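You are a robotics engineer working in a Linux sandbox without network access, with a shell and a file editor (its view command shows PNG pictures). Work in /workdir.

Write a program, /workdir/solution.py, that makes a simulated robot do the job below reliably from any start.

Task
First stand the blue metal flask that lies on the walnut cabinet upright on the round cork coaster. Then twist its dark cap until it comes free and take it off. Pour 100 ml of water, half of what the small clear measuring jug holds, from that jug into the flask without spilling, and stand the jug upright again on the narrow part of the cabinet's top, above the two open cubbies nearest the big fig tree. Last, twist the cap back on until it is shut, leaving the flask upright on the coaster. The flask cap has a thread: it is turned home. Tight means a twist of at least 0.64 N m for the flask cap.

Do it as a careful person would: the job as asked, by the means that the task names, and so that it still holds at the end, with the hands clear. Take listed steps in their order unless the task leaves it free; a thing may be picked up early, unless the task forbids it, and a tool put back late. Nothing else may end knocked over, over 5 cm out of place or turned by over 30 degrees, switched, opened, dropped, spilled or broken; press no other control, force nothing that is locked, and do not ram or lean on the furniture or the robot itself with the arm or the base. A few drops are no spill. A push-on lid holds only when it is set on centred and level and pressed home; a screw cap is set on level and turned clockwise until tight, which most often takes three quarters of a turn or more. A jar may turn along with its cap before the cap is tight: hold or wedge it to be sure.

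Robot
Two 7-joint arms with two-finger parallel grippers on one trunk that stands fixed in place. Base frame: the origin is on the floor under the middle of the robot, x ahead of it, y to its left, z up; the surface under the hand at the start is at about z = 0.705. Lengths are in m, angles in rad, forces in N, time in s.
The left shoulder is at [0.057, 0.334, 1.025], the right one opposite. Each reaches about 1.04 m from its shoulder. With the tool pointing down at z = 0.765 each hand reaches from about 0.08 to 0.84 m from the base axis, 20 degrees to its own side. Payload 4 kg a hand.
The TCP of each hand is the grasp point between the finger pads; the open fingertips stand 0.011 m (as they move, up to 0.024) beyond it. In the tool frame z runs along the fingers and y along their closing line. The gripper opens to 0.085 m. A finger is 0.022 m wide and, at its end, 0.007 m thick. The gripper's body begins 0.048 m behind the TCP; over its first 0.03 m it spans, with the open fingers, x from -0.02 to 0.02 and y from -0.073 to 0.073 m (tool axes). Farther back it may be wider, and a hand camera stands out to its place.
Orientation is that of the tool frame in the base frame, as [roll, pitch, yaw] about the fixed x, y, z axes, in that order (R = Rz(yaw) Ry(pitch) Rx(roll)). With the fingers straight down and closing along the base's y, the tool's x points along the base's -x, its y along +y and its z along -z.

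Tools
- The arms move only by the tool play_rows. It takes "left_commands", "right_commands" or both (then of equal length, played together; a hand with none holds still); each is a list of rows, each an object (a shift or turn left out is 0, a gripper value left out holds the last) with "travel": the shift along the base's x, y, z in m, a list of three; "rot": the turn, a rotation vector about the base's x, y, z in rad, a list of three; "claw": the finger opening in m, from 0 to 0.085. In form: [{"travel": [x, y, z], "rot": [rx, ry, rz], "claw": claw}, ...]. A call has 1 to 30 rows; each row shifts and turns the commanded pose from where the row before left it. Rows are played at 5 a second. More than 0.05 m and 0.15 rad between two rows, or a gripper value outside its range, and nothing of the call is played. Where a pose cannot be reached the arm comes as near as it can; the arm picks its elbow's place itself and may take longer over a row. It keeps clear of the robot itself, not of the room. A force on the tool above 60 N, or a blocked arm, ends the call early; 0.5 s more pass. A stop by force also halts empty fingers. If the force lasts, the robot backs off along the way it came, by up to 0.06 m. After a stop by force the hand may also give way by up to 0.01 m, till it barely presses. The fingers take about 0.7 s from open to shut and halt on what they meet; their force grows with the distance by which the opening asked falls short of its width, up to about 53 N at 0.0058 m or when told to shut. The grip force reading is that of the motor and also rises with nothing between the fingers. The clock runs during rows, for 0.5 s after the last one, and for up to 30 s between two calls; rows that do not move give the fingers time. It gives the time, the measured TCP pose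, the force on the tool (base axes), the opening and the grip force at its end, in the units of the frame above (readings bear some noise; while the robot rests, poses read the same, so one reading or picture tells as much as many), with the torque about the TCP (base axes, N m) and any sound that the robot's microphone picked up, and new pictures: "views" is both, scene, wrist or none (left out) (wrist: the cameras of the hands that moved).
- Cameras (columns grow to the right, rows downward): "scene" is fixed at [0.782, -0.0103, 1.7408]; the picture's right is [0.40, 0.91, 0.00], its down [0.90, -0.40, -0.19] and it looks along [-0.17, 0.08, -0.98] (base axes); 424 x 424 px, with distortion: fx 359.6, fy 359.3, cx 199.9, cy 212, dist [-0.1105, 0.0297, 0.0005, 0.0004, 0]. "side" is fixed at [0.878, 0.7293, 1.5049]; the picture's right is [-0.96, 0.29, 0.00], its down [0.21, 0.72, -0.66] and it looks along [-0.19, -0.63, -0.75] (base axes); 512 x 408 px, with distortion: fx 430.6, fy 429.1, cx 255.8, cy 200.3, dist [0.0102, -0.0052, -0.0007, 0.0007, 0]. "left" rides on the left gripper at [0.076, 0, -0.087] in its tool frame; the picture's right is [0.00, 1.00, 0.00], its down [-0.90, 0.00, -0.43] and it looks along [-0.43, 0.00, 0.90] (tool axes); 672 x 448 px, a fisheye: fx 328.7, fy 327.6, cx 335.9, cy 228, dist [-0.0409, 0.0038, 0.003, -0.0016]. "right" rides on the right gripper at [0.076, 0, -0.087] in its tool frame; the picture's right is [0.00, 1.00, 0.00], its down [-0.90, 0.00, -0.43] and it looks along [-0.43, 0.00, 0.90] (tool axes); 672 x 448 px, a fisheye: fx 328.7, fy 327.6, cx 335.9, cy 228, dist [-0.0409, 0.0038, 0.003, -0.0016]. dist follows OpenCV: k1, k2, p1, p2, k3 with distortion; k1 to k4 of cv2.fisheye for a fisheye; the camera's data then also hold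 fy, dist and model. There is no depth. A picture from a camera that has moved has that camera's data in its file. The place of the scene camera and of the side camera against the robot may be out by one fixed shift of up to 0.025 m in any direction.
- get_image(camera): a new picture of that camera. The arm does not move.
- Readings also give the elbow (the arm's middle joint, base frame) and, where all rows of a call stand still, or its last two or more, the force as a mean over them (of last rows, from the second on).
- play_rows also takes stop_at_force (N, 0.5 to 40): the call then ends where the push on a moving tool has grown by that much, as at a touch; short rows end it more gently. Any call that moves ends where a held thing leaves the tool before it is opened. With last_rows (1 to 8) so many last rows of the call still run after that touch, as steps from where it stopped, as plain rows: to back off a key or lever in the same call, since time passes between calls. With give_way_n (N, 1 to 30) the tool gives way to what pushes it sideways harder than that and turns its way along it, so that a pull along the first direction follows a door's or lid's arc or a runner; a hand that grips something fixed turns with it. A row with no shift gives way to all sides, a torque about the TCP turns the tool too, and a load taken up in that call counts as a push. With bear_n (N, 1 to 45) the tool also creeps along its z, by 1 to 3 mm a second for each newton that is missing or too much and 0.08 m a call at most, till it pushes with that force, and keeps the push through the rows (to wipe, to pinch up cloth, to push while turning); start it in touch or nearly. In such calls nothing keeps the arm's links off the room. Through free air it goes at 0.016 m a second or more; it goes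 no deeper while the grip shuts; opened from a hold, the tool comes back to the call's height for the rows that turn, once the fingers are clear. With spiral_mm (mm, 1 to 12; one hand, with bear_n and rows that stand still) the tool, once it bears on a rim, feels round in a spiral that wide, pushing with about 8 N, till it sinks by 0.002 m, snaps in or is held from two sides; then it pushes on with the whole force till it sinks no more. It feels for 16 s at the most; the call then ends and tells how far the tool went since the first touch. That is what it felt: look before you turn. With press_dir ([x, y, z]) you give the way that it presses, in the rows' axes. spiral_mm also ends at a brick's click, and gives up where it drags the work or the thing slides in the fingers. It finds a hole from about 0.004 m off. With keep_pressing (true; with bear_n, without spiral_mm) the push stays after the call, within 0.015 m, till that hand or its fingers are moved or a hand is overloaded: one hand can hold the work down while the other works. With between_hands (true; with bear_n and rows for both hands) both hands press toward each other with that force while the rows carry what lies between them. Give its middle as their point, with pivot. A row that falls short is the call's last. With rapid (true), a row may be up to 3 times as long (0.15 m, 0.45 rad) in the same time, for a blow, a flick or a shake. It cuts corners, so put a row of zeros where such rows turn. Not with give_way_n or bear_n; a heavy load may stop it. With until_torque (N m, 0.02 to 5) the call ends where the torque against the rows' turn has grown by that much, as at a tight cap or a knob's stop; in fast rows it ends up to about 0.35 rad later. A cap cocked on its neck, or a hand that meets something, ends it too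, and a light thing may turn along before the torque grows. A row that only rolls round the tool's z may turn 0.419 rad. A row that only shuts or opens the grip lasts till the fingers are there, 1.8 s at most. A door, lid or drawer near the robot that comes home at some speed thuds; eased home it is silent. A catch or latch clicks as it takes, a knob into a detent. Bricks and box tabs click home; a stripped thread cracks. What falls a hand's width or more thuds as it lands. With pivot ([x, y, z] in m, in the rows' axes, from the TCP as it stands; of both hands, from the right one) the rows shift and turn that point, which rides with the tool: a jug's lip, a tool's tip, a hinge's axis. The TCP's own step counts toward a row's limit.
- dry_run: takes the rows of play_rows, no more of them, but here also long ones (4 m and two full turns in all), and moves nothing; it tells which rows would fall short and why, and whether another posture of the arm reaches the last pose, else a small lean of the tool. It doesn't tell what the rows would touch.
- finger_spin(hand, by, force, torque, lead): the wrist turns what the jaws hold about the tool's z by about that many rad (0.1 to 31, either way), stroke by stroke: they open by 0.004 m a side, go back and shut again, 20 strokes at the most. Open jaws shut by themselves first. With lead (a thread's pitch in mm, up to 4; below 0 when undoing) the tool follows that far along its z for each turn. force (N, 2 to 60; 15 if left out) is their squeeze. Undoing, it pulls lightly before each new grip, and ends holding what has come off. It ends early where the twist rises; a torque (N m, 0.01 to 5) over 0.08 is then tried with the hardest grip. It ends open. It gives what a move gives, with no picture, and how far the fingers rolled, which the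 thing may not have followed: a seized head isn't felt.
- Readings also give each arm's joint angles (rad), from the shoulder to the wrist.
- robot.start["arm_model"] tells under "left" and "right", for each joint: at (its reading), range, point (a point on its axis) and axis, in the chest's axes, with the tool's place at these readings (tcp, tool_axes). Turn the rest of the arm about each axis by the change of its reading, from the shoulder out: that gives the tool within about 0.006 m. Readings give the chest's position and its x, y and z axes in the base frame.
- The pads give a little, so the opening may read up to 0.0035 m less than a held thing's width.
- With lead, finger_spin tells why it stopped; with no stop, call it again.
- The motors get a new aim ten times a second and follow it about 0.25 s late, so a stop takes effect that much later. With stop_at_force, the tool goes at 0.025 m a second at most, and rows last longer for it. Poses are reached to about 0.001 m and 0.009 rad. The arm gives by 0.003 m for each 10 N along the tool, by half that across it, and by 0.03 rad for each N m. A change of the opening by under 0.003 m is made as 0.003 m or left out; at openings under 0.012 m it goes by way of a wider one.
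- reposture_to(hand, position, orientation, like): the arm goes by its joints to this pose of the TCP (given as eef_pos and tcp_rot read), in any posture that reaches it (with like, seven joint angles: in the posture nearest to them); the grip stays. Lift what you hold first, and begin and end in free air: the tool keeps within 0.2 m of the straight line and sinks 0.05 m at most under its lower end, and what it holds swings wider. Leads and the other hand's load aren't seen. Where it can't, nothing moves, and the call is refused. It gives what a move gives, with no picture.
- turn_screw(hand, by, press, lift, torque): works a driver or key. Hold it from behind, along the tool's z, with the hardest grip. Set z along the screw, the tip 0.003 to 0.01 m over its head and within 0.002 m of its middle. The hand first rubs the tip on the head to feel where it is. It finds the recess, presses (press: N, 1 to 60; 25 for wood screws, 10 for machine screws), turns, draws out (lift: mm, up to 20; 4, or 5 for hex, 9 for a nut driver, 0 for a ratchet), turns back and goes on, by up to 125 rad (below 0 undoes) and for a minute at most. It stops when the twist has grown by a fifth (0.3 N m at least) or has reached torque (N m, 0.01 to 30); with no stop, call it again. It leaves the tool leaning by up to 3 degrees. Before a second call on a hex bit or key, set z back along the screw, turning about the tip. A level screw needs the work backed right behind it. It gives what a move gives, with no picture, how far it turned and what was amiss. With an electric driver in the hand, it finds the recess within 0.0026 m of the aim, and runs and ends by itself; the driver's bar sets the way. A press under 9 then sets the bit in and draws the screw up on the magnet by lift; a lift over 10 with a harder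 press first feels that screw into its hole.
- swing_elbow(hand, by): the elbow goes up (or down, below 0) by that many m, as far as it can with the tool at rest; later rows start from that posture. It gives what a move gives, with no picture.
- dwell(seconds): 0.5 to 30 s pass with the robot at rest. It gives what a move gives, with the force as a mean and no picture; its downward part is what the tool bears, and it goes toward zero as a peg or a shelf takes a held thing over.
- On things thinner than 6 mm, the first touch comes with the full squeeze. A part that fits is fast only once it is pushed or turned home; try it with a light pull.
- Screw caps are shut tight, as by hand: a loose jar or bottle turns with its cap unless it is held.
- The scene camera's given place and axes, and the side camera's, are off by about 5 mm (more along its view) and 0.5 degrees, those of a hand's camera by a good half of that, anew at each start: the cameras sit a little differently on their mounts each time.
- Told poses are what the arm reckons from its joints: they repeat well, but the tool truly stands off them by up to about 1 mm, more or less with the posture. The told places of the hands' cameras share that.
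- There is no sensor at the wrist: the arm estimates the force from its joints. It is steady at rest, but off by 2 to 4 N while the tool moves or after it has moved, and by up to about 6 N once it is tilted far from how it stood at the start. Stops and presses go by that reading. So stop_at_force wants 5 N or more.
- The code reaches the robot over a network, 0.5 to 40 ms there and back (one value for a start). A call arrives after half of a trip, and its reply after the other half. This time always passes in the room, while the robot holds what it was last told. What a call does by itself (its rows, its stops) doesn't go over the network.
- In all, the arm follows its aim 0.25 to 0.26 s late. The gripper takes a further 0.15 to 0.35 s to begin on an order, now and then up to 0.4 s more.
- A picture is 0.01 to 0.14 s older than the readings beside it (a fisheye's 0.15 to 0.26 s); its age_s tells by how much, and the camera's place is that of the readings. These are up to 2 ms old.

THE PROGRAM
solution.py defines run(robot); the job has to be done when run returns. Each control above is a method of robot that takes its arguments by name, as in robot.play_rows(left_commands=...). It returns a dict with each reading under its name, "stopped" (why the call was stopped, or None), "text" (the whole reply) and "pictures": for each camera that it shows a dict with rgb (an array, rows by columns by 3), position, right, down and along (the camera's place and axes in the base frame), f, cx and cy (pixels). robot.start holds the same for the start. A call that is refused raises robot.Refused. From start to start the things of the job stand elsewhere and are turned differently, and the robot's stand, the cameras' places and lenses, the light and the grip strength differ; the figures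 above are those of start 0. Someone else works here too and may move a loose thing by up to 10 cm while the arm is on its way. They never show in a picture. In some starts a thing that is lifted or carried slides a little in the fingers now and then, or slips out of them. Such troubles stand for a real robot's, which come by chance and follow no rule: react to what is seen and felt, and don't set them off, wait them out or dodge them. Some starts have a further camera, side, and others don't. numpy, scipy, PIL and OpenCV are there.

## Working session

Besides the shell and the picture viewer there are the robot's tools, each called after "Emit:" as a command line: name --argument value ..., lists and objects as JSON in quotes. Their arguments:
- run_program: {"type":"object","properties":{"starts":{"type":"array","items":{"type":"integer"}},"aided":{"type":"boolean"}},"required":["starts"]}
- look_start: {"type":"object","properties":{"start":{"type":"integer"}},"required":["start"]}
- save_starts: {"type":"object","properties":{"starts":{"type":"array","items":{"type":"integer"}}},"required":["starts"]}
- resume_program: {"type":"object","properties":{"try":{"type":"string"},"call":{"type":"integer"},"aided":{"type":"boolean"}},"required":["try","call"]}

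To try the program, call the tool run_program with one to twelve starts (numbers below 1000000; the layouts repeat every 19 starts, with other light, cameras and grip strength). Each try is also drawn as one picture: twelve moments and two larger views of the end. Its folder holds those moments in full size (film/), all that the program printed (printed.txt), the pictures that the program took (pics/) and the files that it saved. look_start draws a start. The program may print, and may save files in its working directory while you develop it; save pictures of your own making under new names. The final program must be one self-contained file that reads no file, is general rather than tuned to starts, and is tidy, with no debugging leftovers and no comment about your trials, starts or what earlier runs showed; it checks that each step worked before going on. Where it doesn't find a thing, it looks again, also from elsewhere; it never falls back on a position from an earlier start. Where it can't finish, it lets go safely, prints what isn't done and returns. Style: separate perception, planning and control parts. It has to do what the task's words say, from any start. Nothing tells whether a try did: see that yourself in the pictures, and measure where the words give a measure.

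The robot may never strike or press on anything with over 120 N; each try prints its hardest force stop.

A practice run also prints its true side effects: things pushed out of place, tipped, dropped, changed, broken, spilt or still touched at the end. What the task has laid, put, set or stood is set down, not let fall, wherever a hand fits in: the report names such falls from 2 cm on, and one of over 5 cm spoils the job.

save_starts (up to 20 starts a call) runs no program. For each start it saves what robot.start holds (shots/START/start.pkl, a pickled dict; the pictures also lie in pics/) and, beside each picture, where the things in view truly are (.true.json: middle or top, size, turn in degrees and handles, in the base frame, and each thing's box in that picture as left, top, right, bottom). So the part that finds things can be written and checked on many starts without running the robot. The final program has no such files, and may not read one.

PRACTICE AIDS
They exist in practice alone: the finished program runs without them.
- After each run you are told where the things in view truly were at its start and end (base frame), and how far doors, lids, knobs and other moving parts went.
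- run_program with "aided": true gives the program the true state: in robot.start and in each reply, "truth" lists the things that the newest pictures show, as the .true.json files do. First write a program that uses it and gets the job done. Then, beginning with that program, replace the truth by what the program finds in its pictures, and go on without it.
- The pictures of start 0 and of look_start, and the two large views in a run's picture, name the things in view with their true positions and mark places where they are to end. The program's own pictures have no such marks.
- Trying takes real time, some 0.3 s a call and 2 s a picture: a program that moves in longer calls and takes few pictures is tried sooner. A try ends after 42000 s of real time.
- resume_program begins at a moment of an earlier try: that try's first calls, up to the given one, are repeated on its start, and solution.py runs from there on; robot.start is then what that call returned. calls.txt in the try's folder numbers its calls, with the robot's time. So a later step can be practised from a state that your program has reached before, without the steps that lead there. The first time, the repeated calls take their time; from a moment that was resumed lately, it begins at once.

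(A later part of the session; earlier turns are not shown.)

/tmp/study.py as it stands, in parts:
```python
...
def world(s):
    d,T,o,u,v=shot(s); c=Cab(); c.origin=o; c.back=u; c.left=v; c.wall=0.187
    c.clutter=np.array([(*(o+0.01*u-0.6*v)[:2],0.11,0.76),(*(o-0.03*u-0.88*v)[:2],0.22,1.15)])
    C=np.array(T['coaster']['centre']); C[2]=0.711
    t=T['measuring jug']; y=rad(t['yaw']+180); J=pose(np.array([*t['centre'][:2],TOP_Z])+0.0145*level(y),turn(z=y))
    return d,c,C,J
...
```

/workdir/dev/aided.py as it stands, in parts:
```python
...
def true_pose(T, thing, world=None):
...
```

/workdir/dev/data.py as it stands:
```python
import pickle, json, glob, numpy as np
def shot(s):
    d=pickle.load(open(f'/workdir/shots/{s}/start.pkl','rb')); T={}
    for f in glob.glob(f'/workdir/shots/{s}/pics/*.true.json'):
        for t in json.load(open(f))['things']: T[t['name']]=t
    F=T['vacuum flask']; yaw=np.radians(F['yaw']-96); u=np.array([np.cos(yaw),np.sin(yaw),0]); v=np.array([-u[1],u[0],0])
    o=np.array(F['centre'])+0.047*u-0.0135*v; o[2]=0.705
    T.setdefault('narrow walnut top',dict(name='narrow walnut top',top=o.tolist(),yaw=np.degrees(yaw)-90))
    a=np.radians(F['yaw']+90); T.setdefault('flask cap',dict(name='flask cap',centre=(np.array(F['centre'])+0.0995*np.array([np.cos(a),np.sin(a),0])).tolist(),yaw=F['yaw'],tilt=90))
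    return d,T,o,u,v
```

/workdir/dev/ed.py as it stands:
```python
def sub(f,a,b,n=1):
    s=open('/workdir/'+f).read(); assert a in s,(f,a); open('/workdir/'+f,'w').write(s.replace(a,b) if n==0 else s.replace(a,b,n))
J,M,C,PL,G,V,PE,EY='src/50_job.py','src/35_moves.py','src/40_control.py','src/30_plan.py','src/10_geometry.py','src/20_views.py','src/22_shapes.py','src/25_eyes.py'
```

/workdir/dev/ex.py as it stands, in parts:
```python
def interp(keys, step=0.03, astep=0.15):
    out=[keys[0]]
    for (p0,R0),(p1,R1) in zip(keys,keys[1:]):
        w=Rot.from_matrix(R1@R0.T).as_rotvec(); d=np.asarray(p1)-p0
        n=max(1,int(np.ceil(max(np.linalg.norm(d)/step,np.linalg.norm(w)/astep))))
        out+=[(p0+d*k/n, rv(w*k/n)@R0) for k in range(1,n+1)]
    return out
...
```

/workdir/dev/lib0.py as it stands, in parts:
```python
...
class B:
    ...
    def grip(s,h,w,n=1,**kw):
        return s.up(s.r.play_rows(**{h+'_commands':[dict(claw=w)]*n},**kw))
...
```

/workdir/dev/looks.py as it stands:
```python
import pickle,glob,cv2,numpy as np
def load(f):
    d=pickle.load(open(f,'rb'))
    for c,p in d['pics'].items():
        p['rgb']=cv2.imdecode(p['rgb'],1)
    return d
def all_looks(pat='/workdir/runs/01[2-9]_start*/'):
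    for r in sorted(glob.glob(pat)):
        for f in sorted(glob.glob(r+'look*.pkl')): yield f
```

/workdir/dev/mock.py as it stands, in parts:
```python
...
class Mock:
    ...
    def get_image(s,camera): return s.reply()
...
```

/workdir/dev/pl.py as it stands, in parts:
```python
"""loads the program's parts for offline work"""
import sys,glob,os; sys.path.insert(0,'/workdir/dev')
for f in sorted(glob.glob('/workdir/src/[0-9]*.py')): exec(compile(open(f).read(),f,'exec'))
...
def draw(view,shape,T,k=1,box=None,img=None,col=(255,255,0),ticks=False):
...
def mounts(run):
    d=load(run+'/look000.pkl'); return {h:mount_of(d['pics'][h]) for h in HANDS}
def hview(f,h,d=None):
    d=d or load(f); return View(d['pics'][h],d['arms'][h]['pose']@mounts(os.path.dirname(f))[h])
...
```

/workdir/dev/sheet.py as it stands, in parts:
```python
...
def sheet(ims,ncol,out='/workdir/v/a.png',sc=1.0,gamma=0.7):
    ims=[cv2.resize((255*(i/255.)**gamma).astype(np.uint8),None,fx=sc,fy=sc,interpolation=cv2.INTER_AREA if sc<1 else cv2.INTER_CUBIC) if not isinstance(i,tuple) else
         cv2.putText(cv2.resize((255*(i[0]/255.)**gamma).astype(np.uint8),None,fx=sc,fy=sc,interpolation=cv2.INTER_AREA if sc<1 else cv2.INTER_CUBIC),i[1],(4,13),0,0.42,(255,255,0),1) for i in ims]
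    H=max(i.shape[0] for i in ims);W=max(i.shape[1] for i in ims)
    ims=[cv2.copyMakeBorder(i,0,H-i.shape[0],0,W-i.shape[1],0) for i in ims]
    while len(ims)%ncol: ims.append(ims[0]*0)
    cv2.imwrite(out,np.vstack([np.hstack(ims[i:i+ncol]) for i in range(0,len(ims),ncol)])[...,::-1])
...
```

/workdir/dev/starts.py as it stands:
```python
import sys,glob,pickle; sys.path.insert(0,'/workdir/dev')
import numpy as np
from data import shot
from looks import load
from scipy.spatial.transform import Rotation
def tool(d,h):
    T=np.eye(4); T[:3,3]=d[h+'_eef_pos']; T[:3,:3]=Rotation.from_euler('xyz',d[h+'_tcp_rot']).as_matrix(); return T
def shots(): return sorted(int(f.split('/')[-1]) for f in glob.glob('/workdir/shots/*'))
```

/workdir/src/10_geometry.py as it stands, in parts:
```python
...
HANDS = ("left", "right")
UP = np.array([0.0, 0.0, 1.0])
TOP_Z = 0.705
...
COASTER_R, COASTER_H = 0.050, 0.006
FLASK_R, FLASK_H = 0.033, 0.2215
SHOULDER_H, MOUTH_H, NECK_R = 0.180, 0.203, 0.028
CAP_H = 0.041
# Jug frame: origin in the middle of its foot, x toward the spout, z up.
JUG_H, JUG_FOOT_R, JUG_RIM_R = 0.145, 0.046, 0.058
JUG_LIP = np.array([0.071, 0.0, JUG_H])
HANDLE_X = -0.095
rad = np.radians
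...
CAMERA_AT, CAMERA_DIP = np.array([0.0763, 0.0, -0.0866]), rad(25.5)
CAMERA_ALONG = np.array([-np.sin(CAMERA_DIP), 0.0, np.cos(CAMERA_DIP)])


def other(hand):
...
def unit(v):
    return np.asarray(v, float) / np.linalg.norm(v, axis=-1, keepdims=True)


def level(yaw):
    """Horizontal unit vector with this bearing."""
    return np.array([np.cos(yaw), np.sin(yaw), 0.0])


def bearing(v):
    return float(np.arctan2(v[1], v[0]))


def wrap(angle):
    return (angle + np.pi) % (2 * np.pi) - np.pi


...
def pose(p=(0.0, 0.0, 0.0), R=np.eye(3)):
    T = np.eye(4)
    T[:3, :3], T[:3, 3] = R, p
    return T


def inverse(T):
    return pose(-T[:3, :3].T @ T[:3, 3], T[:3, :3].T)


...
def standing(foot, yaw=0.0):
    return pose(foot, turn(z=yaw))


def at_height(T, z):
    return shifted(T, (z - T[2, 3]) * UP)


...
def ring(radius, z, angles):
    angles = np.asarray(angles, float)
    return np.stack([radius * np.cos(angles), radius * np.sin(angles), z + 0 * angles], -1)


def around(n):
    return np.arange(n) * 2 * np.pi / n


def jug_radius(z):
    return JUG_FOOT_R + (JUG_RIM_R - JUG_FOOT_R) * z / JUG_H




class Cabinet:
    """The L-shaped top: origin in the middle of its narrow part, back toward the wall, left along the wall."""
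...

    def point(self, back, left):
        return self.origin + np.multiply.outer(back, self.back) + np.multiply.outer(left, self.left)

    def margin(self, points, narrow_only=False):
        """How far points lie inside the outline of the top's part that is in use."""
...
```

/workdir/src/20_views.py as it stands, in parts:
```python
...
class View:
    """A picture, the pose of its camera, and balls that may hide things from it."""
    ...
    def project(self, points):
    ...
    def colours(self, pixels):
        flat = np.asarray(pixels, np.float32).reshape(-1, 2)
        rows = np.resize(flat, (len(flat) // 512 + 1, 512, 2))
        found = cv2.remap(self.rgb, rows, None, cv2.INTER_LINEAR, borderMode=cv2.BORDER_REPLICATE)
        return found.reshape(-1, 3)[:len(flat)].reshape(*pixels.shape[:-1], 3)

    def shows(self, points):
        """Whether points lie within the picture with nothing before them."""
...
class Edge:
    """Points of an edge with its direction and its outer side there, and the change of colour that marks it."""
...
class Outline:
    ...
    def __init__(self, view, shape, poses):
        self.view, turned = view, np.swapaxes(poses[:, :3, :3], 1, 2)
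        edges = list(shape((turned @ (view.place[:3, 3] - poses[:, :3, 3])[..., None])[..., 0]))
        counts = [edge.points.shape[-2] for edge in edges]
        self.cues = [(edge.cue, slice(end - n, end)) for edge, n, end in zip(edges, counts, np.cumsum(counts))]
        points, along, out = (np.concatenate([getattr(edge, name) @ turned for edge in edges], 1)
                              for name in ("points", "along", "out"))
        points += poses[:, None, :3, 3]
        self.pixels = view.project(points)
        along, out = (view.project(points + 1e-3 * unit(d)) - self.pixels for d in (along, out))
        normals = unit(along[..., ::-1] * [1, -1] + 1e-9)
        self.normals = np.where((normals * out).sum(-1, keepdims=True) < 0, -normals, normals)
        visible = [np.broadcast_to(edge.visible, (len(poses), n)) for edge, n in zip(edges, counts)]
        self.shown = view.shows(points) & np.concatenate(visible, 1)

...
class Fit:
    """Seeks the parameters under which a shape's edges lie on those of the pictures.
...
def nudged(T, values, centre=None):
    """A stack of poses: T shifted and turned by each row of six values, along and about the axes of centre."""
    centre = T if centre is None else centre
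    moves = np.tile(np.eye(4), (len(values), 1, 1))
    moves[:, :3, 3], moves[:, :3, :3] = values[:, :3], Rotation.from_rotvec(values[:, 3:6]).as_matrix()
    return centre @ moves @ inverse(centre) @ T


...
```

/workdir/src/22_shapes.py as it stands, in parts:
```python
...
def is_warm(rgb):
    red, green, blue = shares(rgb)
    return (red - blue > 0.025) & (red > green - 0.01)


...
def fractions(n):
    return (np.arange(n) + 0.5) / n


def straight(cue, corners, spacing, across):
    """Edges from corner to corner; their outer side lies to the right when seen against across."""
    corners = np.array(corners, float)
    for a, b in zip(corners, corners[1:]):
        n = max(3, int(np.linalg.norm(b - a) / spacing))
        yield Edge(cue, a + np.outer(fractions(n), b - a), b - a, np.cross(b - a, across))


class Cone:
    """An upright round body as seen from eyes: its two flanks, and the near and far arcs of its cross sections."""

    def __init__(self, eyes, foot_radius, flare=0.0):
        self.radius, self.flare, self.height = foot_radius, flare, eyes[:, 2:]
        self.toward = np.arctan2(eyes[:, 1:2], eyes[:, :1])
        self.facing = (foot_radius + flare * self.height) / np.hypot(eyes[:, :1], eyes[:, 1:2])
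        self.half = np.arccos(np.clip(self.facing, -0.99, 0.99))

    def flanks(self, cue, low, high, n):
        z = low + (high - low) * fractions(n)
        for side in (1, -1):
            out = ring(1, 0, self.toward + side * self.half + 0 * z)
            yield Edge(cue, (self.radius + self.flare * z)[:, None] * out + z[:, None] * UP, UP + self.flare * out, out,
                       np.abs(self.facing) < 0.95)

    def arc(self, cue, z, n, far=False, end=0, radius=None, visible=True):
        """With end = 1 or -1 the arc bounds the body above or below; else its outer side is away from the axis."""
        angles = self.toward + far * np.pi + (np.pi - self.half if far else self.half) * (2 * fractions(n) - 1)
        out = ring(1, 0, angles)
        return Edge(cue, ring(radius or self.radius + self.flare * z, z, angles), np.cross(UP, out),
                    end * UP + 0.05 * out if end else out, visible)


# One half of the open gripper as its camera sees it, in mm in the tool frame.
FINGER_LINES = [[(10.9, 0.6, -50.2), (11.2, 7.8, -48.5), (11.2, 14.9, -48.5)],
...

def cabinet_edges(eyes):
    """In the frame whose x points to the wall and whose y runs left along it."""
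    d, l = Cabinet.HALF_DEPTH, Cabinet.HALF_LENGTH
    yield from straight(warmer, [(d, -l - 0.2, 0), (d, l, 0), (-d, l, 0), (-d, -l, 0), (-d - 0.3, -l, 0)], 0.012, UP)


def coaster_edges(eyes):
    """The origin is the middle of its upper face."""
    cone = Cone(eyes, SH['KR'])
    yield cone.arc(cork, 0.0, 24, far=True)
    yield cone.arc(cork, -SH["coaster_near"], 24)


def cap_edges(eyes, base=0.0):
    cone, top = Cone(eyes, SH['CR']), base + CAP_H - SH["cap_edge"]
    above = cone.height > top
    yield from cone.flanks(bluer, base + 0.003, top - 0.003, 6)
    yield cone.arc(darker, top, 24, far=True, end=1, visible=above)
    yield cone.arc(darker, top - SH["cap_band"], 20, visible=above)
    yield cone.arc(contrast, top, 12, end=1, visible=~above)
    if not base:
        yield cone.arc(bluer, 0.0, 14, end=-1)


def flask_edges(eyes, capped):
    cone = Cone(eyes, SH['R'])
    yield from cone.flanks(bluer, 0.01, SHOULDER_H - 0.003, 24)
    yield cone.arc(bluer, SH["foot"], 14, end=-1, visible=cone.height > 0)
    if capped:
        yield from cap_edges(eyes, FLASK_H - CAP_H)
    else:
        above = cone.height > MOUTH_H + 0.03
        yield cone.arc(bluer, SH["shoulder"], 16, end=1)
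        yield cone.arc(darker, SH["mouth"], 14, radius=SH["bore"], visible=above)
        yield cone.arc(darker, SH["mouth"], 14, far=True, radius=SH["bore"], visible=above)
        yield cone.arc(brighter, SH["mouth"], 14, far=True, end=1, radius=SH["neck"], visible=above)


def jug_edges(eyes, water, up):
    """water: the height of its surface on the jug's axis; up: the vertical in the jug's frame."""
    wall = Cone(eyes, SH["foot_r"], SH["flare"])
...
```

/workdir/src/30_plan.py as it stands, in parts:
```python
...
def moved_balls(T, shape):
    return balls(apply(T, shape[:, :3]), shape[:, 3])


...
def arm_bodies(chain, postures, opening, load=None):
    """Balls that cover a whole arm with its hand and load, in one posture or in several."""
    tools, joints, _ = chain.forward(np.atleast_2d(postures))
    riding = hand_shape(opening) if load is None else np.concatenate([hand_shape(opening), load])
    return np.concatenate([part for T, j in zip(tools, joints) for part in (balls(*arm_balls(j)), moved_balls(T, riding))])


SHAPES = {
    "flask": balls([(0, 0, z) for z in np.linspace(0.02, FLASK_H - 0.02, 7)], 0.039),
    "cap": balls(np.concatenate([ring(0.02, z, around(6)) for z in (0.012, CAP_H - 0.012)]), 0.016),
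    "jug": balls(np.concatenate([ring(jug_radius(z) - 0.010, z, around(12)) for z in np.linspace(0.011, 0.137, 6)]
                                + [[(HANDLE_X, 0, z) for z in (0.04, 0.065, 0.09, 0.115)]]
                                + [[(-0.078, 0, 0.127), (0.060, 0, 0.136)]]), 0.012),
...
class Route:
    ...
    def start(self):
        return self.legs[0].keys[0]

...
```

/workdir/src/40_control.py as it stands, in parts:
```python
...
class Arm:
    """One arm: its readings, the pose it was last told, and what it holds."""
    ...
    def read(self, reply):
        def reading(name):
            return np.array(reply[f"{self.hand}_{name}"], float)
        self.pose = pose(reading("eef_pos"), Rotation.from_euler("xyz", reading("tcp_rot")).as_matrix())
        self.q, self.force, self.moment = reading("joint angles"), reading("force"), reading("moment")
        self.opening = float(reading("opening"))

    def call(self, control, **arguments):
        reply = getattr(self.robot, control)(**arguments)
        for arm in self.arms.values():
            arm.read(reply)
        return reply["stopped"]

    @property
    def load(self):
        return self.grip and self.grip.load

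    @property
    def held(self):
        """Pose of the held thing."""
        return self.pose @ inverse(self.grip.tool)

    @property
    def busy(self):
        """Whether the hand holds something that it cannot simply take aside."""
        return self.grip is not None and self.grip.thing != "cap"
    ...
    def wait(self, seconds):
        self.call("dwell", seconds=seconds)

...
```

View /workdir/v/a.png

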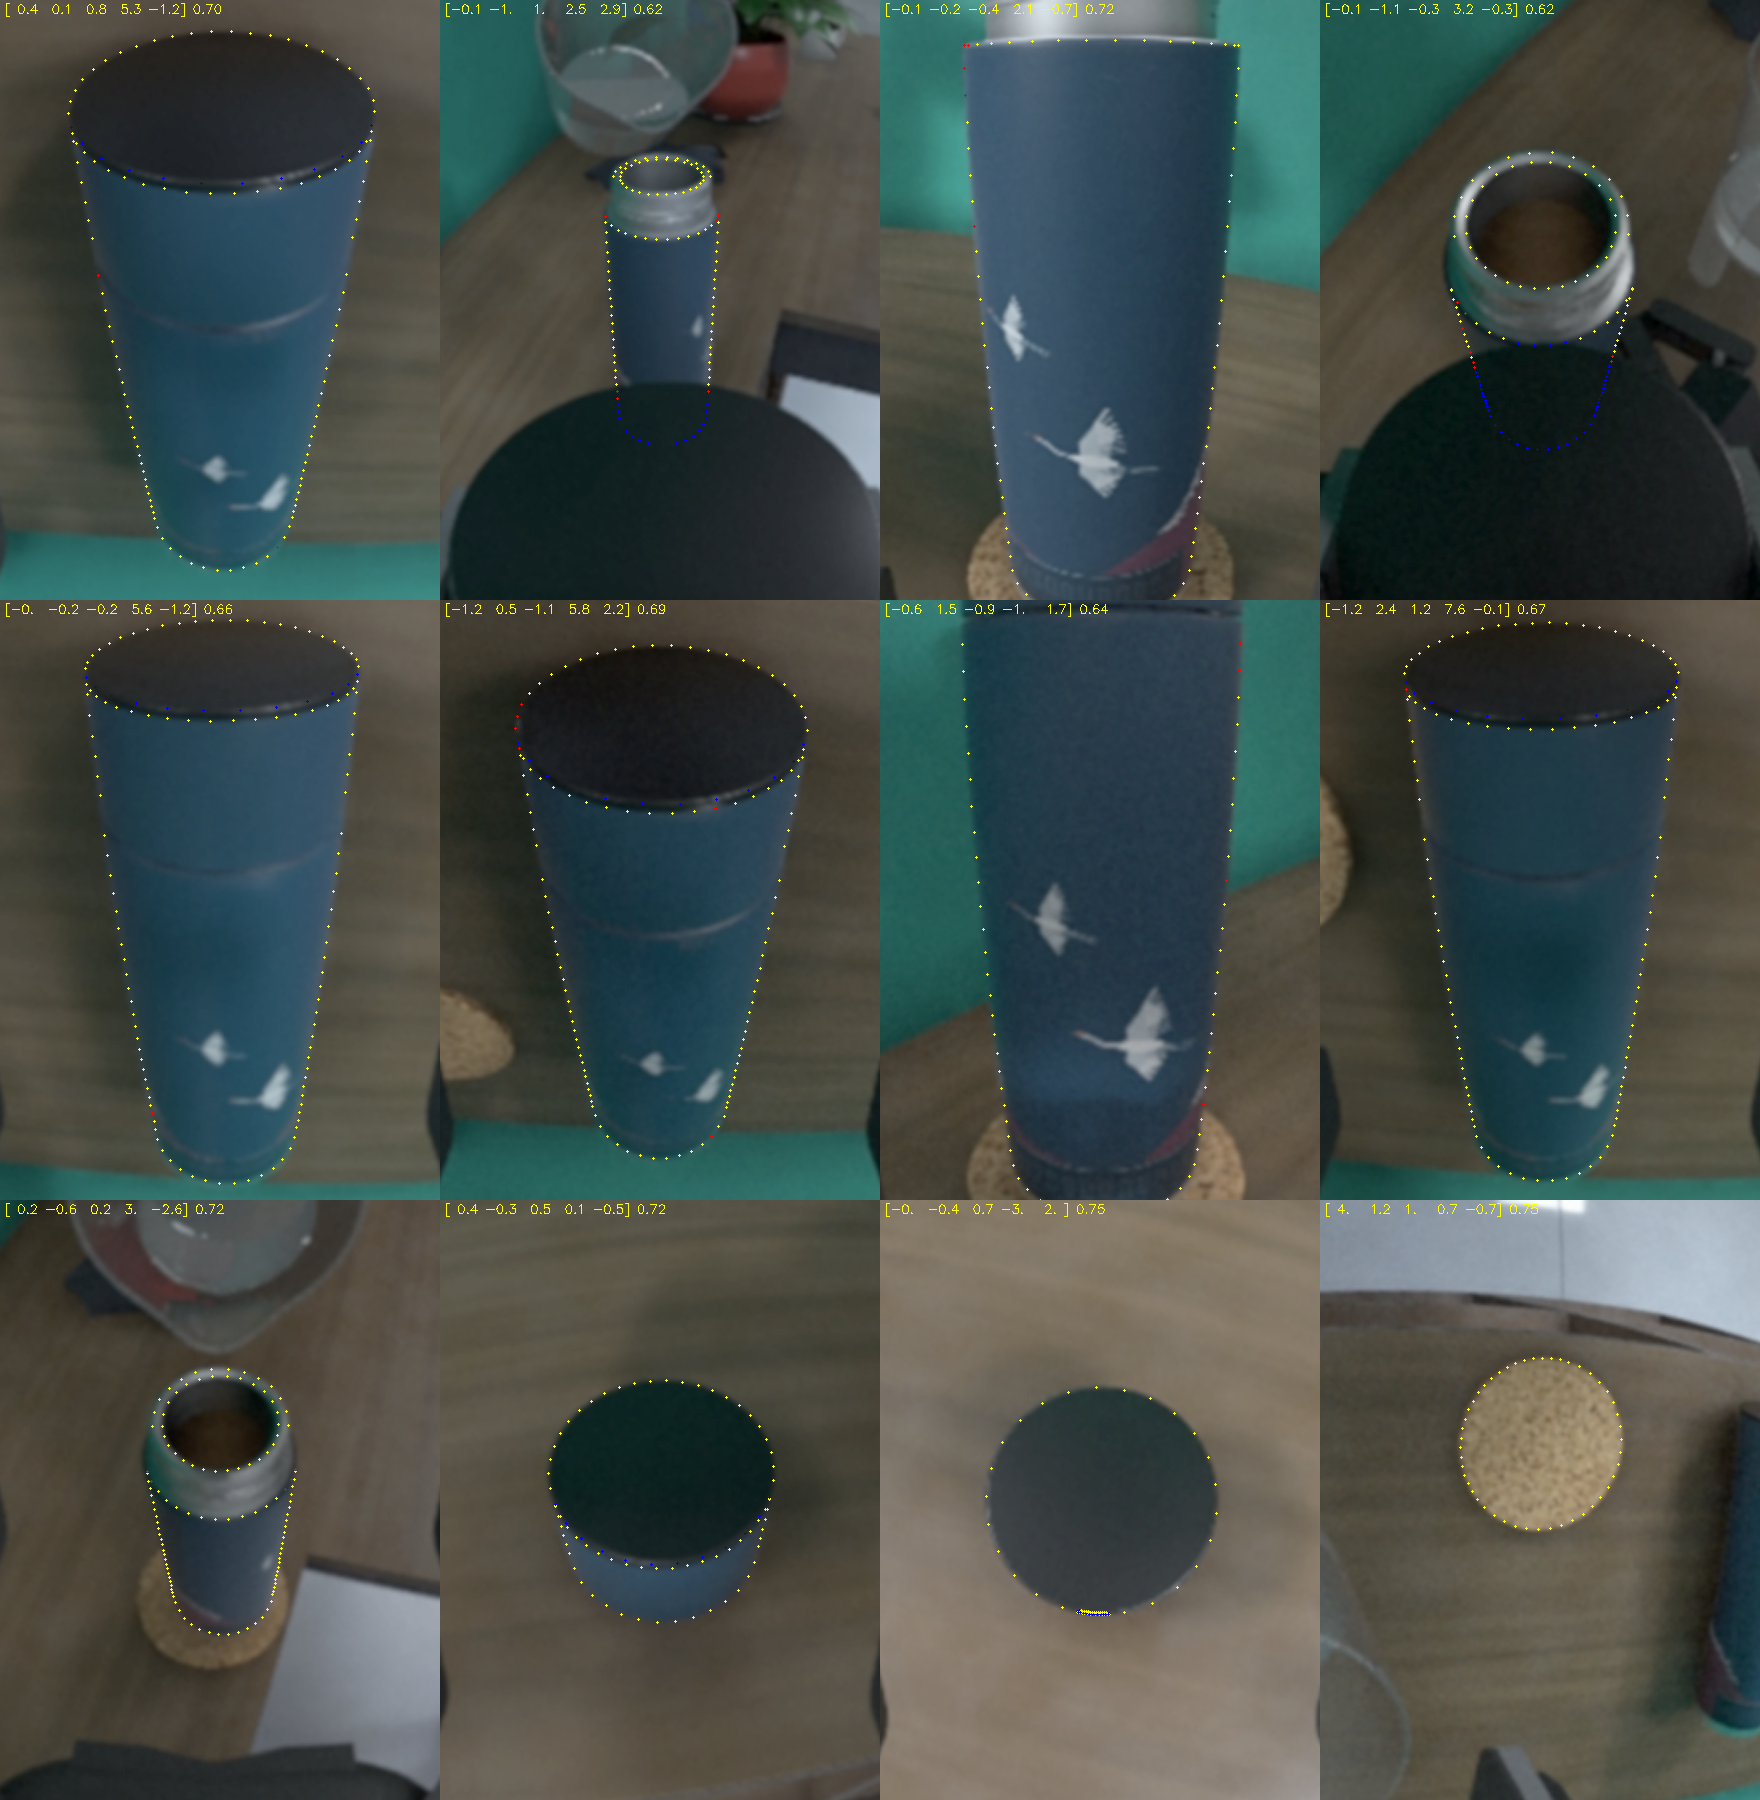

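```bash
cd /workdir && python3 - <<'E'
import sys; sys.path.insert(0,'dev')
from ed import *
s=open(PE).read()
i=s.index('class Cone'); j=s.index('# One half of the open'); k=s.index('def cabinet_edges')
s=s[:i]+'''class Cone:
    """An upright round body as seen from eyes: its two flanks, and the near and far arcs of its cross sections."""

    def __init__(self, eyes, foot_radius, flare=0.0):
        self.radius, self.flare = foot_radius, flare
        self.toward, self.away, self.height = np.arctan2(eyes[:, 1:2], eyes[:, :1]), np.hypot(eyes[:, :1], eyes[:, 1:2]), eyes[:, 2:]
        self.grazing = (foot_radius + flare * self.height) / self.away

    def flanks(self, cue, low, high, n):
        z = low + (high - low) * fractions(n)
        for side in (1, -1):
            out = ring(1, 0, self.toward + side * np.arccos(np.clip(self.grazing, -1, 1)) + 0 * z)
            yield Edge(cue, (self.radius + self.flare * z)[:, None] * out + z[:, None] * UP, UP + self.flare * out, out,
                       np.abs(self.grazing) < 0.95)

    def arc(self, cue, z, n, far=False, end=0, radius=None, visible=True):
        """With end = 1 or -1 the arc bounds the body above or below; else its outer side is away from the axis."""
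        angles = self.toward + around(n)
        out = ring(1, 0, angles)
        return Edge(cue, ring(radius or self.radius + self.flare * z, z, angles), np.cross(UP, out),
                    end * UP + 0.05 * out if end else out, visible & ((np.cos(around(n)) < self.grazing) == far))


'''+s[j:k]+'''def cabinet_edges(eyes):
    """In the frame whose x points to the wall and whose y runs left along it."""
    d, l = Cabinet.HALF_DEPTH, Cabinet.HALF_LENGTH
    for edge in straight(warmer, [(d, -l - 0.2, 0), (d, l, 0), (-d, l, 0), (-d, -l, 0), (-d - 0.3, -l, 0)], 0.012, UP):
        edge.visible = (eyes - edge.points[0]) @ unit(edge.out[0])[:, None] < 0.15 * eyes[:, 2:]
        yield edge


def coaster_edges(eyes):
    """The origin is the middle of its upper face."""
    cone = Cone(eyes, COASTER_R - 0.0003)
    yield cone.arc(cork, 0.0, 48, far=True)
    yield cone.arc(cork, -0.0014, 48)


def cap_edges(eyes, base=0.0):
    cone, top = Cone(eyes, FLASK_R - 0.0006), base + CAP_H - 0.0003
    above = cone.height > top
    yield from cone.flanks(bluer, base + 0.003, top - 0.003, 6)
    yield cone.arc(darker, top, 48, far=True, end=1, visible=above)
    yield cone.arc(darker, top - 0.0023, 48, visible=above)
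    yield cone.arc(contrast, top, 24, end=1, visible=~above)
    if not base:
        yield cone.arc(bluer, 0.0, 32, end=-1)


def flask_edges(eyes, capped):
    cone = Cone(eyes, FLASK_R - 0.0003)
    yield from cone.flanks(bluer, 0.012, SHOULDER_H - 0.003, 24)
    yield cone.arc(bluer, 0.0093, 32, end=-1, visible=cone.height > 0)
    yield cone.arc(darker, 0.0093, 32, end=-1, visible=cone.height <= 0)
    if capped:
        yield from cap_edges(eyes, FLASK_H - CAP_H)
    else:
        above = cone.height > MOUTH_H + 0.03
        yield cone.arc(bluer, SHOULDER_H, 36, end=1)
        yield cone.arc(brighter, MOUTH_H, 28, far=True, end=1, radius=NECK_R, visible=above)
        for far in (False, True):
            yield cone.arc(darker, MOUTH_H, 28, far, radius=BORE_R, visible=above)


def rim_edge():
    """The jug's rim: a circle drawn out to a rounded spout."""
    radius, spout, angles = JUG_RIM_R + 0.002, 0.012, np.linspace(0, 2 * np.pi, 721)
    middle = JUG_LIP[0] + 0.001 - spout
    hull = np.where(middle * np.cos(angles)[:, None] + spout > radius,
                    ring(spout, JUG_H, angles) + [middle, 0, 0], ring(radius, JUG_H, angles))
    lengths = np.cumsum([0, *np.linalg.norm(np.diff(hull, axis=0), axis=1)])
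    *points, outward = (np.interp(fractions(64) * lengths[-1], lengths, column) for column in (*hull.T, angles))
    return Edge(hazier, np.stack(points, -1), ring(1, 0, outward + np.pi / 2), ring(1, 0, outward))


def handle_edges(eyes):
    """The two sides of the jug's handle, a bent bar of oval section."""
    bend = np.linspace(0.2, np.pi / 2, 5)
    path = np.concatenate([np.linspace((-0.064, 0, 0.134), (-0.076, 0, 0.134), 3),
                           np.stack([-0.0785 - 0.0175 * np.sin(bend), 0 * bend, 0.1165 + 0.0175 * np.cos(bend)], 1),
                           np.linspace((-0.096, 0, 0.108), (-0.0934, 0, 0.036), 12)])
    along = unit(np.gradient(path, axis=0))
    half_axes = np.stack([0.004 * np.cross(along, [0, 1, 0]), 0 * along + [0, 0.0112, 0]])
    out = unit(np.cross(along, eyes[:, None] - path))
    offset = np.einsum("enk,knj->enj", unit(np.einsum("enj,knj->enk", out, half_axes)), half_axes)
    return [Edge(hazier, path + side * offset, along, side * out) for side in (1, -1)]


def jug_edges(eyes, water, up):
    """water: the height of its surface on the jug's axis; up: the vertical in the jug's frame."""
    wall = Cone(eyes, JUG_FOOT_R, JUG_FLARE)
    yield rim_edge()
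    yield from handle_edges(eyes)
    yield from wall.flanks(hazier, 0.01, JUG_H - 0.025, 14)
    yield wall.arc(hazier, JUG_FLOOR, 40, end=-1, radius=inner_radius(JUG_FLOOR), visible=wall.height > 0)
    in_sight = (up[:, 2:] > 0.95) & (wall.height > 0.06)
    for far, cue, visible in ((True, hazier, in_sight), (False, clearer, in_sight & (wall.height < 0.03 + 1.2 * wall.away))):
        edge = wall.arc(cue, water[:, None], 44, far, radius=inner_radius(water.mean()), visible=visible)
        edge.points = edge.points - (edge.points[..., :2] @ (up[:, :2] / np.maximum(up[:, 2:], 0.9))[..., None]) * UP
        yield edge
'''
open(PE,'w').write(s)
sub(G,"SHOULDER_H, MOUTH_H, NECK_R = 0.180, 0.203, 0.028","SHOULDER_H, MOUTH_H, NECK_R, BORE_R = 0.1795, 0.2022, 0.0272, 0.0233")
sub(G,"JUG_H, JUG_FOOT_R, JUG_RIM_R = 0.145, 0.046, 0.058\nJUG_LIP = np.array([0.071, 0.0, JUG_H])","JUG_H, JUG_FLOOR, JUG_FOOT_R, JUG_RIM_R = 0.145, 0.0038, 0.0497, 0.0583\nJUG_FLARE = (JUG_RIM_R - JUG_FOOT_R) / JUG_H\nJUG_LIP = np.array([0.072, 0.0, JUG_H])")
sub(G,'''    return JUG_FOOT_R + (JUG_RIM_R - JUG_FOOT_R) * z / JUG_H



''','''    return JUG_FOOT_R + JUG_FLARE * z


def inner_radius(z):
    return jug_radius(z) - 0.0019

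''')
sub(G,'''    def point(self, back, left):''','''    @property
    def frame(self):
        return standing(self.origin, bearing(self.back))

    def point(self, back, left):''')
sub(V,'''        points, along, out = (np.concatenate([getattr(edge, name) @ turned''','''        points, along, out = (np.concatenate([getattr(edge, name) @ turned''')
E
cat > src/25_eyes.py <<'E'
# ----------------------------------------------------------------------------------------------
# Perception: finding and following the things
# ----------------------------------------------------------------------------------------------

FIXED = 1e-6


def lying(middle, yaw):
    """A flask on its side with its cap toward this bearing."""
    axis = level(yaw)
    return pose(middle - FLASK_H / 2 * axis, np.column_stack([-UP, np.cross(UP, axis), axis]))


def rough_cabinet(view):
    """The pose of the top whose outline best matches the wood-coloured part of the view."""
    step, half = 0.01, 110
    middle = view.place[:3, 3] + view.place[:3, 2] * (TOP_Z - view.place[2, 3]) / view.place[2, 2]
    points = middle + step * np.stack(np.meshgrid(np.arange(-half, half + 1), np.arange(-half, half + 1), 0), -1)[:, :, 0]
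    wood = (view.shows(points) * (2 * is_warm(view.colours(view.project(points))) - 1)).astype(np.float32)
    back, left = np.meshgrid(np.arange(-0.45, 0.27, step), np.arange(-0.54, 0.41, step))
    flat = Cabinet(np.zeros(3), level(0))
    inside = flat.margin(flat.point(back, left))
    template = (np.sign(inside) * (np.abs(inside) < 0.08)).astype(np.float32)
    matches = []
    for yaw in range(0, 360, 3):
        turned = cv2.warpAffine(wood, cv2.getRotationMatrix2D((half, half), yaw, 1), wood.shape)
        _, score, _, (column, row) = cv2.minMaxLoc(cv2.matchTemplate(turned, template, cv2.TM_CCORR))
        shift = ((column - half) * step - back[0, 0], (row - half) * step - left[0, 0], 0)
        matches.append((score, standing(middle, rad(yaw)) @ pose(shift)))
    return max(matches, key=lambda match: match[0])[1]


class Eyes:
    """Calibrates the cameras, and finds the cabinet and the things in their pictures."""

    STEP, ENOUGH = 0.01, 0.33
    ON_TOP = (0.007, 0.007, 0.0008, 0.003, 0.003, FIXED)

    def __init__(self, robot, arms):
        self.robot, self.arms, self.water = robot, arms, 0.03
        self.pictures = dict(robot.start["pictures"])
        scene = self.pictures["scene"]
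        self.scene = pose(scene["position"], Rotation.from_matrix(np.array([scene[k] for k in ("right", "down", "along")]).T).as_matrix())
        self.mounts = {hand: self.aligned(View(self.pictures[hand], CAMERA_MOUNT), finger_edges, np.eye(4), (0.002, 0.002, 0.0035), 0.004)
                       for hand in HANDS}

    @staticmethod
    def aligned(view, shape, place, shifts, turns):
        """The camera's true pose, from a shape whose place is known."""
        fit = Fit([view], lambda values: (shape, nudged(place, values, view.place)), (*shifts, turns, turns, turns))
        return place @ inverse(fit.pose) @ view.place if fit.score > 0.3 else view.place

    def forget(self):
        """An arm has moved: the pictures are out of date."""
        self.pictures = {}

    def views(self, cameras, world=None, thing=None):
        if not self.pictures:
            self.arms[HANDS[0]].wait(0.5)
        for camera in cameras:
            if camera not in self.pictures:
                self.pictures[camera] = self.robot.get_image(camera=camera)["pictures"][camera]
        blocks = [arm_bodies(arm.chain, arm.q, arm.opening, arm.load if arm.grip and arm.grip.thing not in (thing, "jug") else None)
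                  for arm in self.arms.values()]
        blocks += [moved_balls(getattr(world, name), SHAPES[name]) for name in ("flask", "cap")
                   if world and name != thing and getattr(world, name) is not None]
        places = {"scene": self.scene, **{hand: arm.pose @ self.mounts[hand] for hand, arm in self.arms.items()}}
        return [View(self.pictures[camera], places[camera], np.concatenate(blocks)) for camera in cameras]

    def cabinet(self):
        """Finds the top, and with it corrects the place of the scene camera."""
        scene, *hands = self.views(["scene", *HANDS])
        place = rough_cabinet(scene)
        fit = Fit([scene], lambda values: (cabinet_edges, nudged(place, values)), (0.015, 0.015, 0.015, FIXED, FIXED, 0.03))
        if fit.score < self.ENOUGH:
            return None
        place = at_height(fit.pose, TOP_Z)
        place = Fit(hands, lambda values: (cabinet_edges, nudged(place, values)), (0.015, 0.015, FIXED, FIXED, FIXED, 0.012)).pose
        self.scene = self.aligned(scene, cabinet_edges, place, (0.015, 0.015, 0.015), 0.006)
        return Cabinet(place[:3, 3], place[:3, 0])

    def model(self, thing, world, place, centre=None):
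        """The seventh value moves the water in the jug."""
        def model(values):
            poses = nudged(place, values, centre)
            return self.shape(thing, world, self.water + values[:, 6], poses), poses
        return model

    @staticmethod
    def shape(thing, world, water, poses):
        return {"coaster": coaster_edges, "cap": cap_edges, "flask": lambda eyes: flask_edges(eyes, world.capped),
                "jug": lambda eyes: jug_edges(eyes, water, poses[:, 2, :3])}[thing]

    def candidates(self, thing, world, views):
        """The few places on the top where the pictures look most like the thing."""
        spots = world.cabinet.spots(0.0, step=self.STEP)
        height, looks_right = {"coaster": (COASTER_H, is_cork), "cap": (CAP_H, is_dark),
                               "flask": (FLASK_R, is_blue), "jug": (self.water, is_pale)}[thing]
        ...
E
cat > dev/t_cab.py <<'E'
from pl import *
class R0:
    def __init__(s,d): s.start=d
def eyes_of(d):
    r=R0(d); arms={}; arms.update({h:Arm(r,h,arms) for h in HANDS}); return Eyes(r,arms)
if __name__=='__main__':
  ims=[];X=[]
  for s in shots():
    d,T,o,u,v=shot(s); t=time.time(); e=eyes_of(d); t0=e.scene.copy(); c=e.cabinet()
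    if c is None: print(s,'none'); continue
    sv=e.views(['scene'])[0]; C=true_pose(T,'coaster'); f=Fit([sv],lambda x:(coaster_edges,nudged(pose(C),x)),[.007,.007,1e-6,1e-6,1e-6,1e-6])
    F=true_pose(T,'flask'); g=Fit([sv],lambda x:(lambda e:flask_edges(e,True),nudged(F,x)),[1e-6,.007,.007,.03,1e-6,1e-6])
    X.append([(c.origin-o)@u*1e3,(c.origin-o)@v*1e3,np.degrees(wrap(bearing(c.back)-bearing(u))),*f.values[:2]*1e3,*g.values[1:3]*1e3])
    print(s,np.round(X[-1],1),'shift',((e.scene-t0)[:3,3]*1e3).round(),'%.1fs'%(time.time()-t),np.round((np.array(T['narrow walnut top']['top'])-o)@np.array([u,v]).T*1e3))
    if s in(0,4,12): ims+=[(draw(w,cabinet_edges,c.frame,1),str(s)) for w in e.views(['scene',*HANDS])]
  print(np.mean(X,0),np.std(X,0)); sheet(ims,3,sc=0.9)
E
python3 - <<'E'
import sys; sys.path.insert(0,'/workdir/dev')
from ed import *
sub(G,"CAMERA_ALONG = np.array([-np.sin(CAMERA_DIP), 0.0, np.cos(CAMERA_DIP)])\n","CAMERA_ALONG = np.array([-np.sin(CAMERA_DIP), 0.0, np.cos(CAMERA_DIP)])\nCAMERA_MOUNT = np.vstack([np.column_stack([(0, 1, 0), np.cross((0, 1, 0), CAMERA_ALONG), CAMERA_ALONG, CAMERA_AT]), (0, 0, 0, 1)])\n".replace("np.cross((0, 1, 0), CAMERA_ALONG)","np.cross(CAMERA_ALONG, (0, 1, 0))"))
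E
cd dev && python3 t_cab.py
```

```text
0 [ 1.  -0.3  0.   1.6  0.2  2.6 -0.9] shift [ 10. -11. -32.] 0.4s [ 0. -0.]
1 [ 0.9  0.1 -0.1  1.2  5.  -2.6 -1. ] shift [  5.   6. -35.] 0.3s [ 0. -1.]
2 [  5.2   1.2   0.2   9.   10.3  -5.8 -10.8] shift [ 11.  -7. -55.] 0.3s [0. 0.]
3 [-0.8 -0.4  0.1  0.1  6.3 -2.2  1.6] shift [ -8.   3. -34.] 0.4s [ 0. -1.]
4 [ 3.6 -3.7 -0.3  2.6 -1.3  6.7 -3.4] shift [  3. -10. -22.] 0.4s [0. 0.]
5 [-3.6 -0.2  0.2 -3.9  4.5 -3.2  3.1] shift [  6.   0. -34.] 0.4s [0. 1.]
6 [-0.6  0.5 -0.1 -2.   5.8 -2.9 -0.2] shift [  4.   5. -25.] 0.4s [0. 0.]
7 [ 2.5 -0.1  0.2  4.   4.2 -2.1 -2.6] shift [  4.   4. -35.] 0.4s [ 0. -0.]
8 [ 0.9 -1.3  0.1  2.2  4.5 -1.1 -1. ] shift [  5.  -8. -33.] 0.4s [ 0. -0.]
9 [-0.5  0.   0.  -1.9  3.9 -1.2  0.7] shift [  4.   1. -34.] 0.4s [ 0. -1.]
10 [-1.1 -0.2 -0.  -3.1  4.3 -1.3  0.3] shift [  6.   8. -33.] 0.3s [ 0. -1.]
11 [-1.6 -2.7 -0.1 -3.   2.3 -0.   1.3] shift [  0.   4. -39.] 0.3s [ 0. -0.]
12 [-5.9  0.3  0.1 -6.2 -3.7  0.5  6.9] shift [ -4.  -2. -36.] 0.3s [ 1. -1.]
13 [-2.  -2.9 -0.2 -2.5  3.1  0.7  2.9] shift [  2.  -1. -32.] 0.3s [ 0. -1.]
14 [ 0.8 -2.7 -0.1  1.2  2.8 -0.5 -0.7] shift [ -1.  10. -44.] 0.4s [0. 0.]
15 [-0.4 -0.1  0.2 -6.7 -8.   3.9  6. ] shift [-11. -14. -11.] 0.3s [ 0. -1.]
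16 [ 1.4  3.8  0.1  2.7  8.8 -6.2 -2. ] shift [  6.  10. -44.] 0.3s [ 0. -1.]
17 [ 0.1 -5.1 -0.2 -0.9  0.3  2.3  0.1] shift [ -2. -11. -23.] 0.3s [0. 1.]
18 [-1.5 -7.1 -0.2 -1.2 -1.   3.8  2.5] shift [  0.  -5. -17.] 0.4s [0. 0.]
19 [-0.3  1.8  0.1  1.2  7.8 -4.5  0.2] shift [  4.  11. -30.] 0.4s [0. 1.]
20 [-2.6 -1.2 -0.1 -2.3  4.8 -1.8  2. ] shift [ 12.   1. -37.] 0.4s [ 0. -1.]
21 [-0.7 -0.3  0.1 -2.5  0.1  1.6  1. ] shift [  6.  -5. -19.] 0.4s [ 0. -1.]
22 [-1.4  0.3  0.1  0.3  8.7 -3.8  1.7] shift [ -1.   6. -32.] 0.4s [ 0. -1.]
23 [ 0.6 -1.1  0.1  1.   5.4 -0.9 -0.6] shift [ -2.   2. -34.] 0.4s [ 0. -1.]
24 [-0.2 -6.8 -0.6 -2.3 -1.5  3.9  1.7] shift [  0.  -3. -31.] 0.3s [0. 1.]
25 [-1.  -2.8 -0.2 -3.7  4.6  0.2  1.8] shift [ -3.   4. -36.] 0.4s [ 0. -1.]
26 [-0.1 -0.5  0.1  0.3 -0.3  2.6  0.8] shift [  4.  -7. -39.] 0.4s [ 0. -0.]
27 [  1.4   0.2   0.1  -6.2 -11.1   6.3   7.5] shift [-10.   4.  -4.] 0.5s [ 0. -0.]
28 [-0.8  0.2 -0.  -2.3  5.5 -2.3  0.6] shift [  2.  10. -42.] 0.4s [ 0. -1.]
29 [-3.1  0.2 -0.  -5.4  6.5 -3.2  2.5] shift [  9.   8. -41.] 0.3s [ 0. -1.]
30 [-2.3 -3.2 -0.4 -4.7  1.3  0.6  2.6] shift [-11.   7. -36.] 0.3s [ 0. -0.]
31 [-0.4 -3.1 -0.3 -3.3 -0.   1.   1.3] shift [  2.   6. -34.] 0.4s [ 1. -1.]
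32 [-1.9  0.9  0.  -1.8  6.7 -3.2  2.9] shift [ -6.   3. -48.] 0.4s [0. 0.]
33 [-1.6  0.8  0.3 -0.7  5.3 -2.6  1.9] shift [  0.   6. -34.] 0.4s [0. 0.]
34 [-0.4  0.4  0.1  0.9  6.2 -2.   0.4] shift [  4.   2. -34.] 0.4s [ 0. -1.]
35 [-1.4 -0.4  0.1 -0.2  4.8 -2.6  2.2] shift [  3.   9. -22.] 0.4s [0. 1.]
36 [ 0.7  0.8  0.1  0.1  1.3  1.9 -0.4] shift [  4.  -6. -29.] 0.4s [0. 1.]
37 [ 0.1 -0.1 -0.4  0.4  4.9 -2.4 -0.5] shift [ -1.   8. -39.] 0.4s [ 0. -1.]
38 [-1.1  1.2  0.2  0.2  6.9 -4.8  1.5] shift [ -2.   7. -37.] 0.3s [0. 1.]
39 [ 0.1 -0.6  0.1  0.8  4.8 -1.6 -0.4] shift [  5.   1. -28.] 0.4s [ 0. -1.]
[-0.4532 -0.8544 -0.0109 -0.9274  3.1302 -0.6573  0.8315] [1.8695 2.1635 0.1935 3.0231 4.2596 3.0169 2.8857]
```

```bash
cd /workdir/dev && cat > t_cab2.py <<'E'
from t_cab import *
res={k:[] for k in range(4)}; S=[]
def one(k,off=0):
    def sh(e):
        E=list(cabinet_edges(e))[k]; yield E
    return sh
for s in shots():
    d,T,o,u,v=shot(s); e=eyes_of(d); sc,*hs=e.views(['scene',*HANDS]); P=standing(o,bearing(u))
    for k in range(4):
        for w in hs:
            f=Fit([w],lambda x:(one(k),nudged(P,x)),[.006*(k%2==0)+1e-6,.006*(k%2)+1e-6,1e-6,1e-6,1e-6,1e-6])
            if f.count>10 and f.score*(f.count+10)/f.count>0.5: res[k].append(f.values[k%2]*1e3)
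for k in res: print(k,len(res[k]),np.round(np.percentile(res[k],[10,25,50,75,90]),1) if res[k] else '')
res={k:[] for k in range(4)}
for f in all_looks():
    d=load(f)
    if d['tag']=='start': T=d['truth']; F=T['vacuum flask']; u=level(rad(F['yaw']-96)); o=np.array([*F['centre'][:2],TOP_Z])+0.047*u-0.0135*np.cross(UP,u); P=standing(o,bearing(u)); continue
    for h in d['pics']:
      if h in HANDS:
        w=hview(f,h,d)
        for k in range(4):
            g=Fit([w],lambda x:(one(k),nudged(P,x)),[.006*(k%2==0)+1e-6,.006*(k%2)+1e-6,1e-6,1e-6,1e-6,1e-6],(1,))
            if g.count>10 and g.score*(g.count+10)/g.count>0.5: res[k].append(g.values[k%2]*1e3)
for k in res: print(k,len(res[k]),np.round(np.percentile(res[k],[10,25,50,75,90]),1) if res[k] else '')
E
python3 t_cab2.py
```

```text
0 69 [-2.5 -1.9 -0.5  1.   2.4]
1 68 [-3.  -1.2 -0.2  0.7  1.9]
2 1 [-5.9 -5.9 -5.9 -5.9 -5.9]
3 30 [-2.  -1.7 -1.  -0.4  0.2]
0 205 [-0.4  1.1  2.5  4.2  4.9]
1 116 [-5.1 -1.4  0.4  2.1  5.2]
2 62 [-5.8 -3.3 -2.1 -1.7 -1.3]
3 16 [-3.9 -3.2 -2.4 -1.2 -0.8]
```

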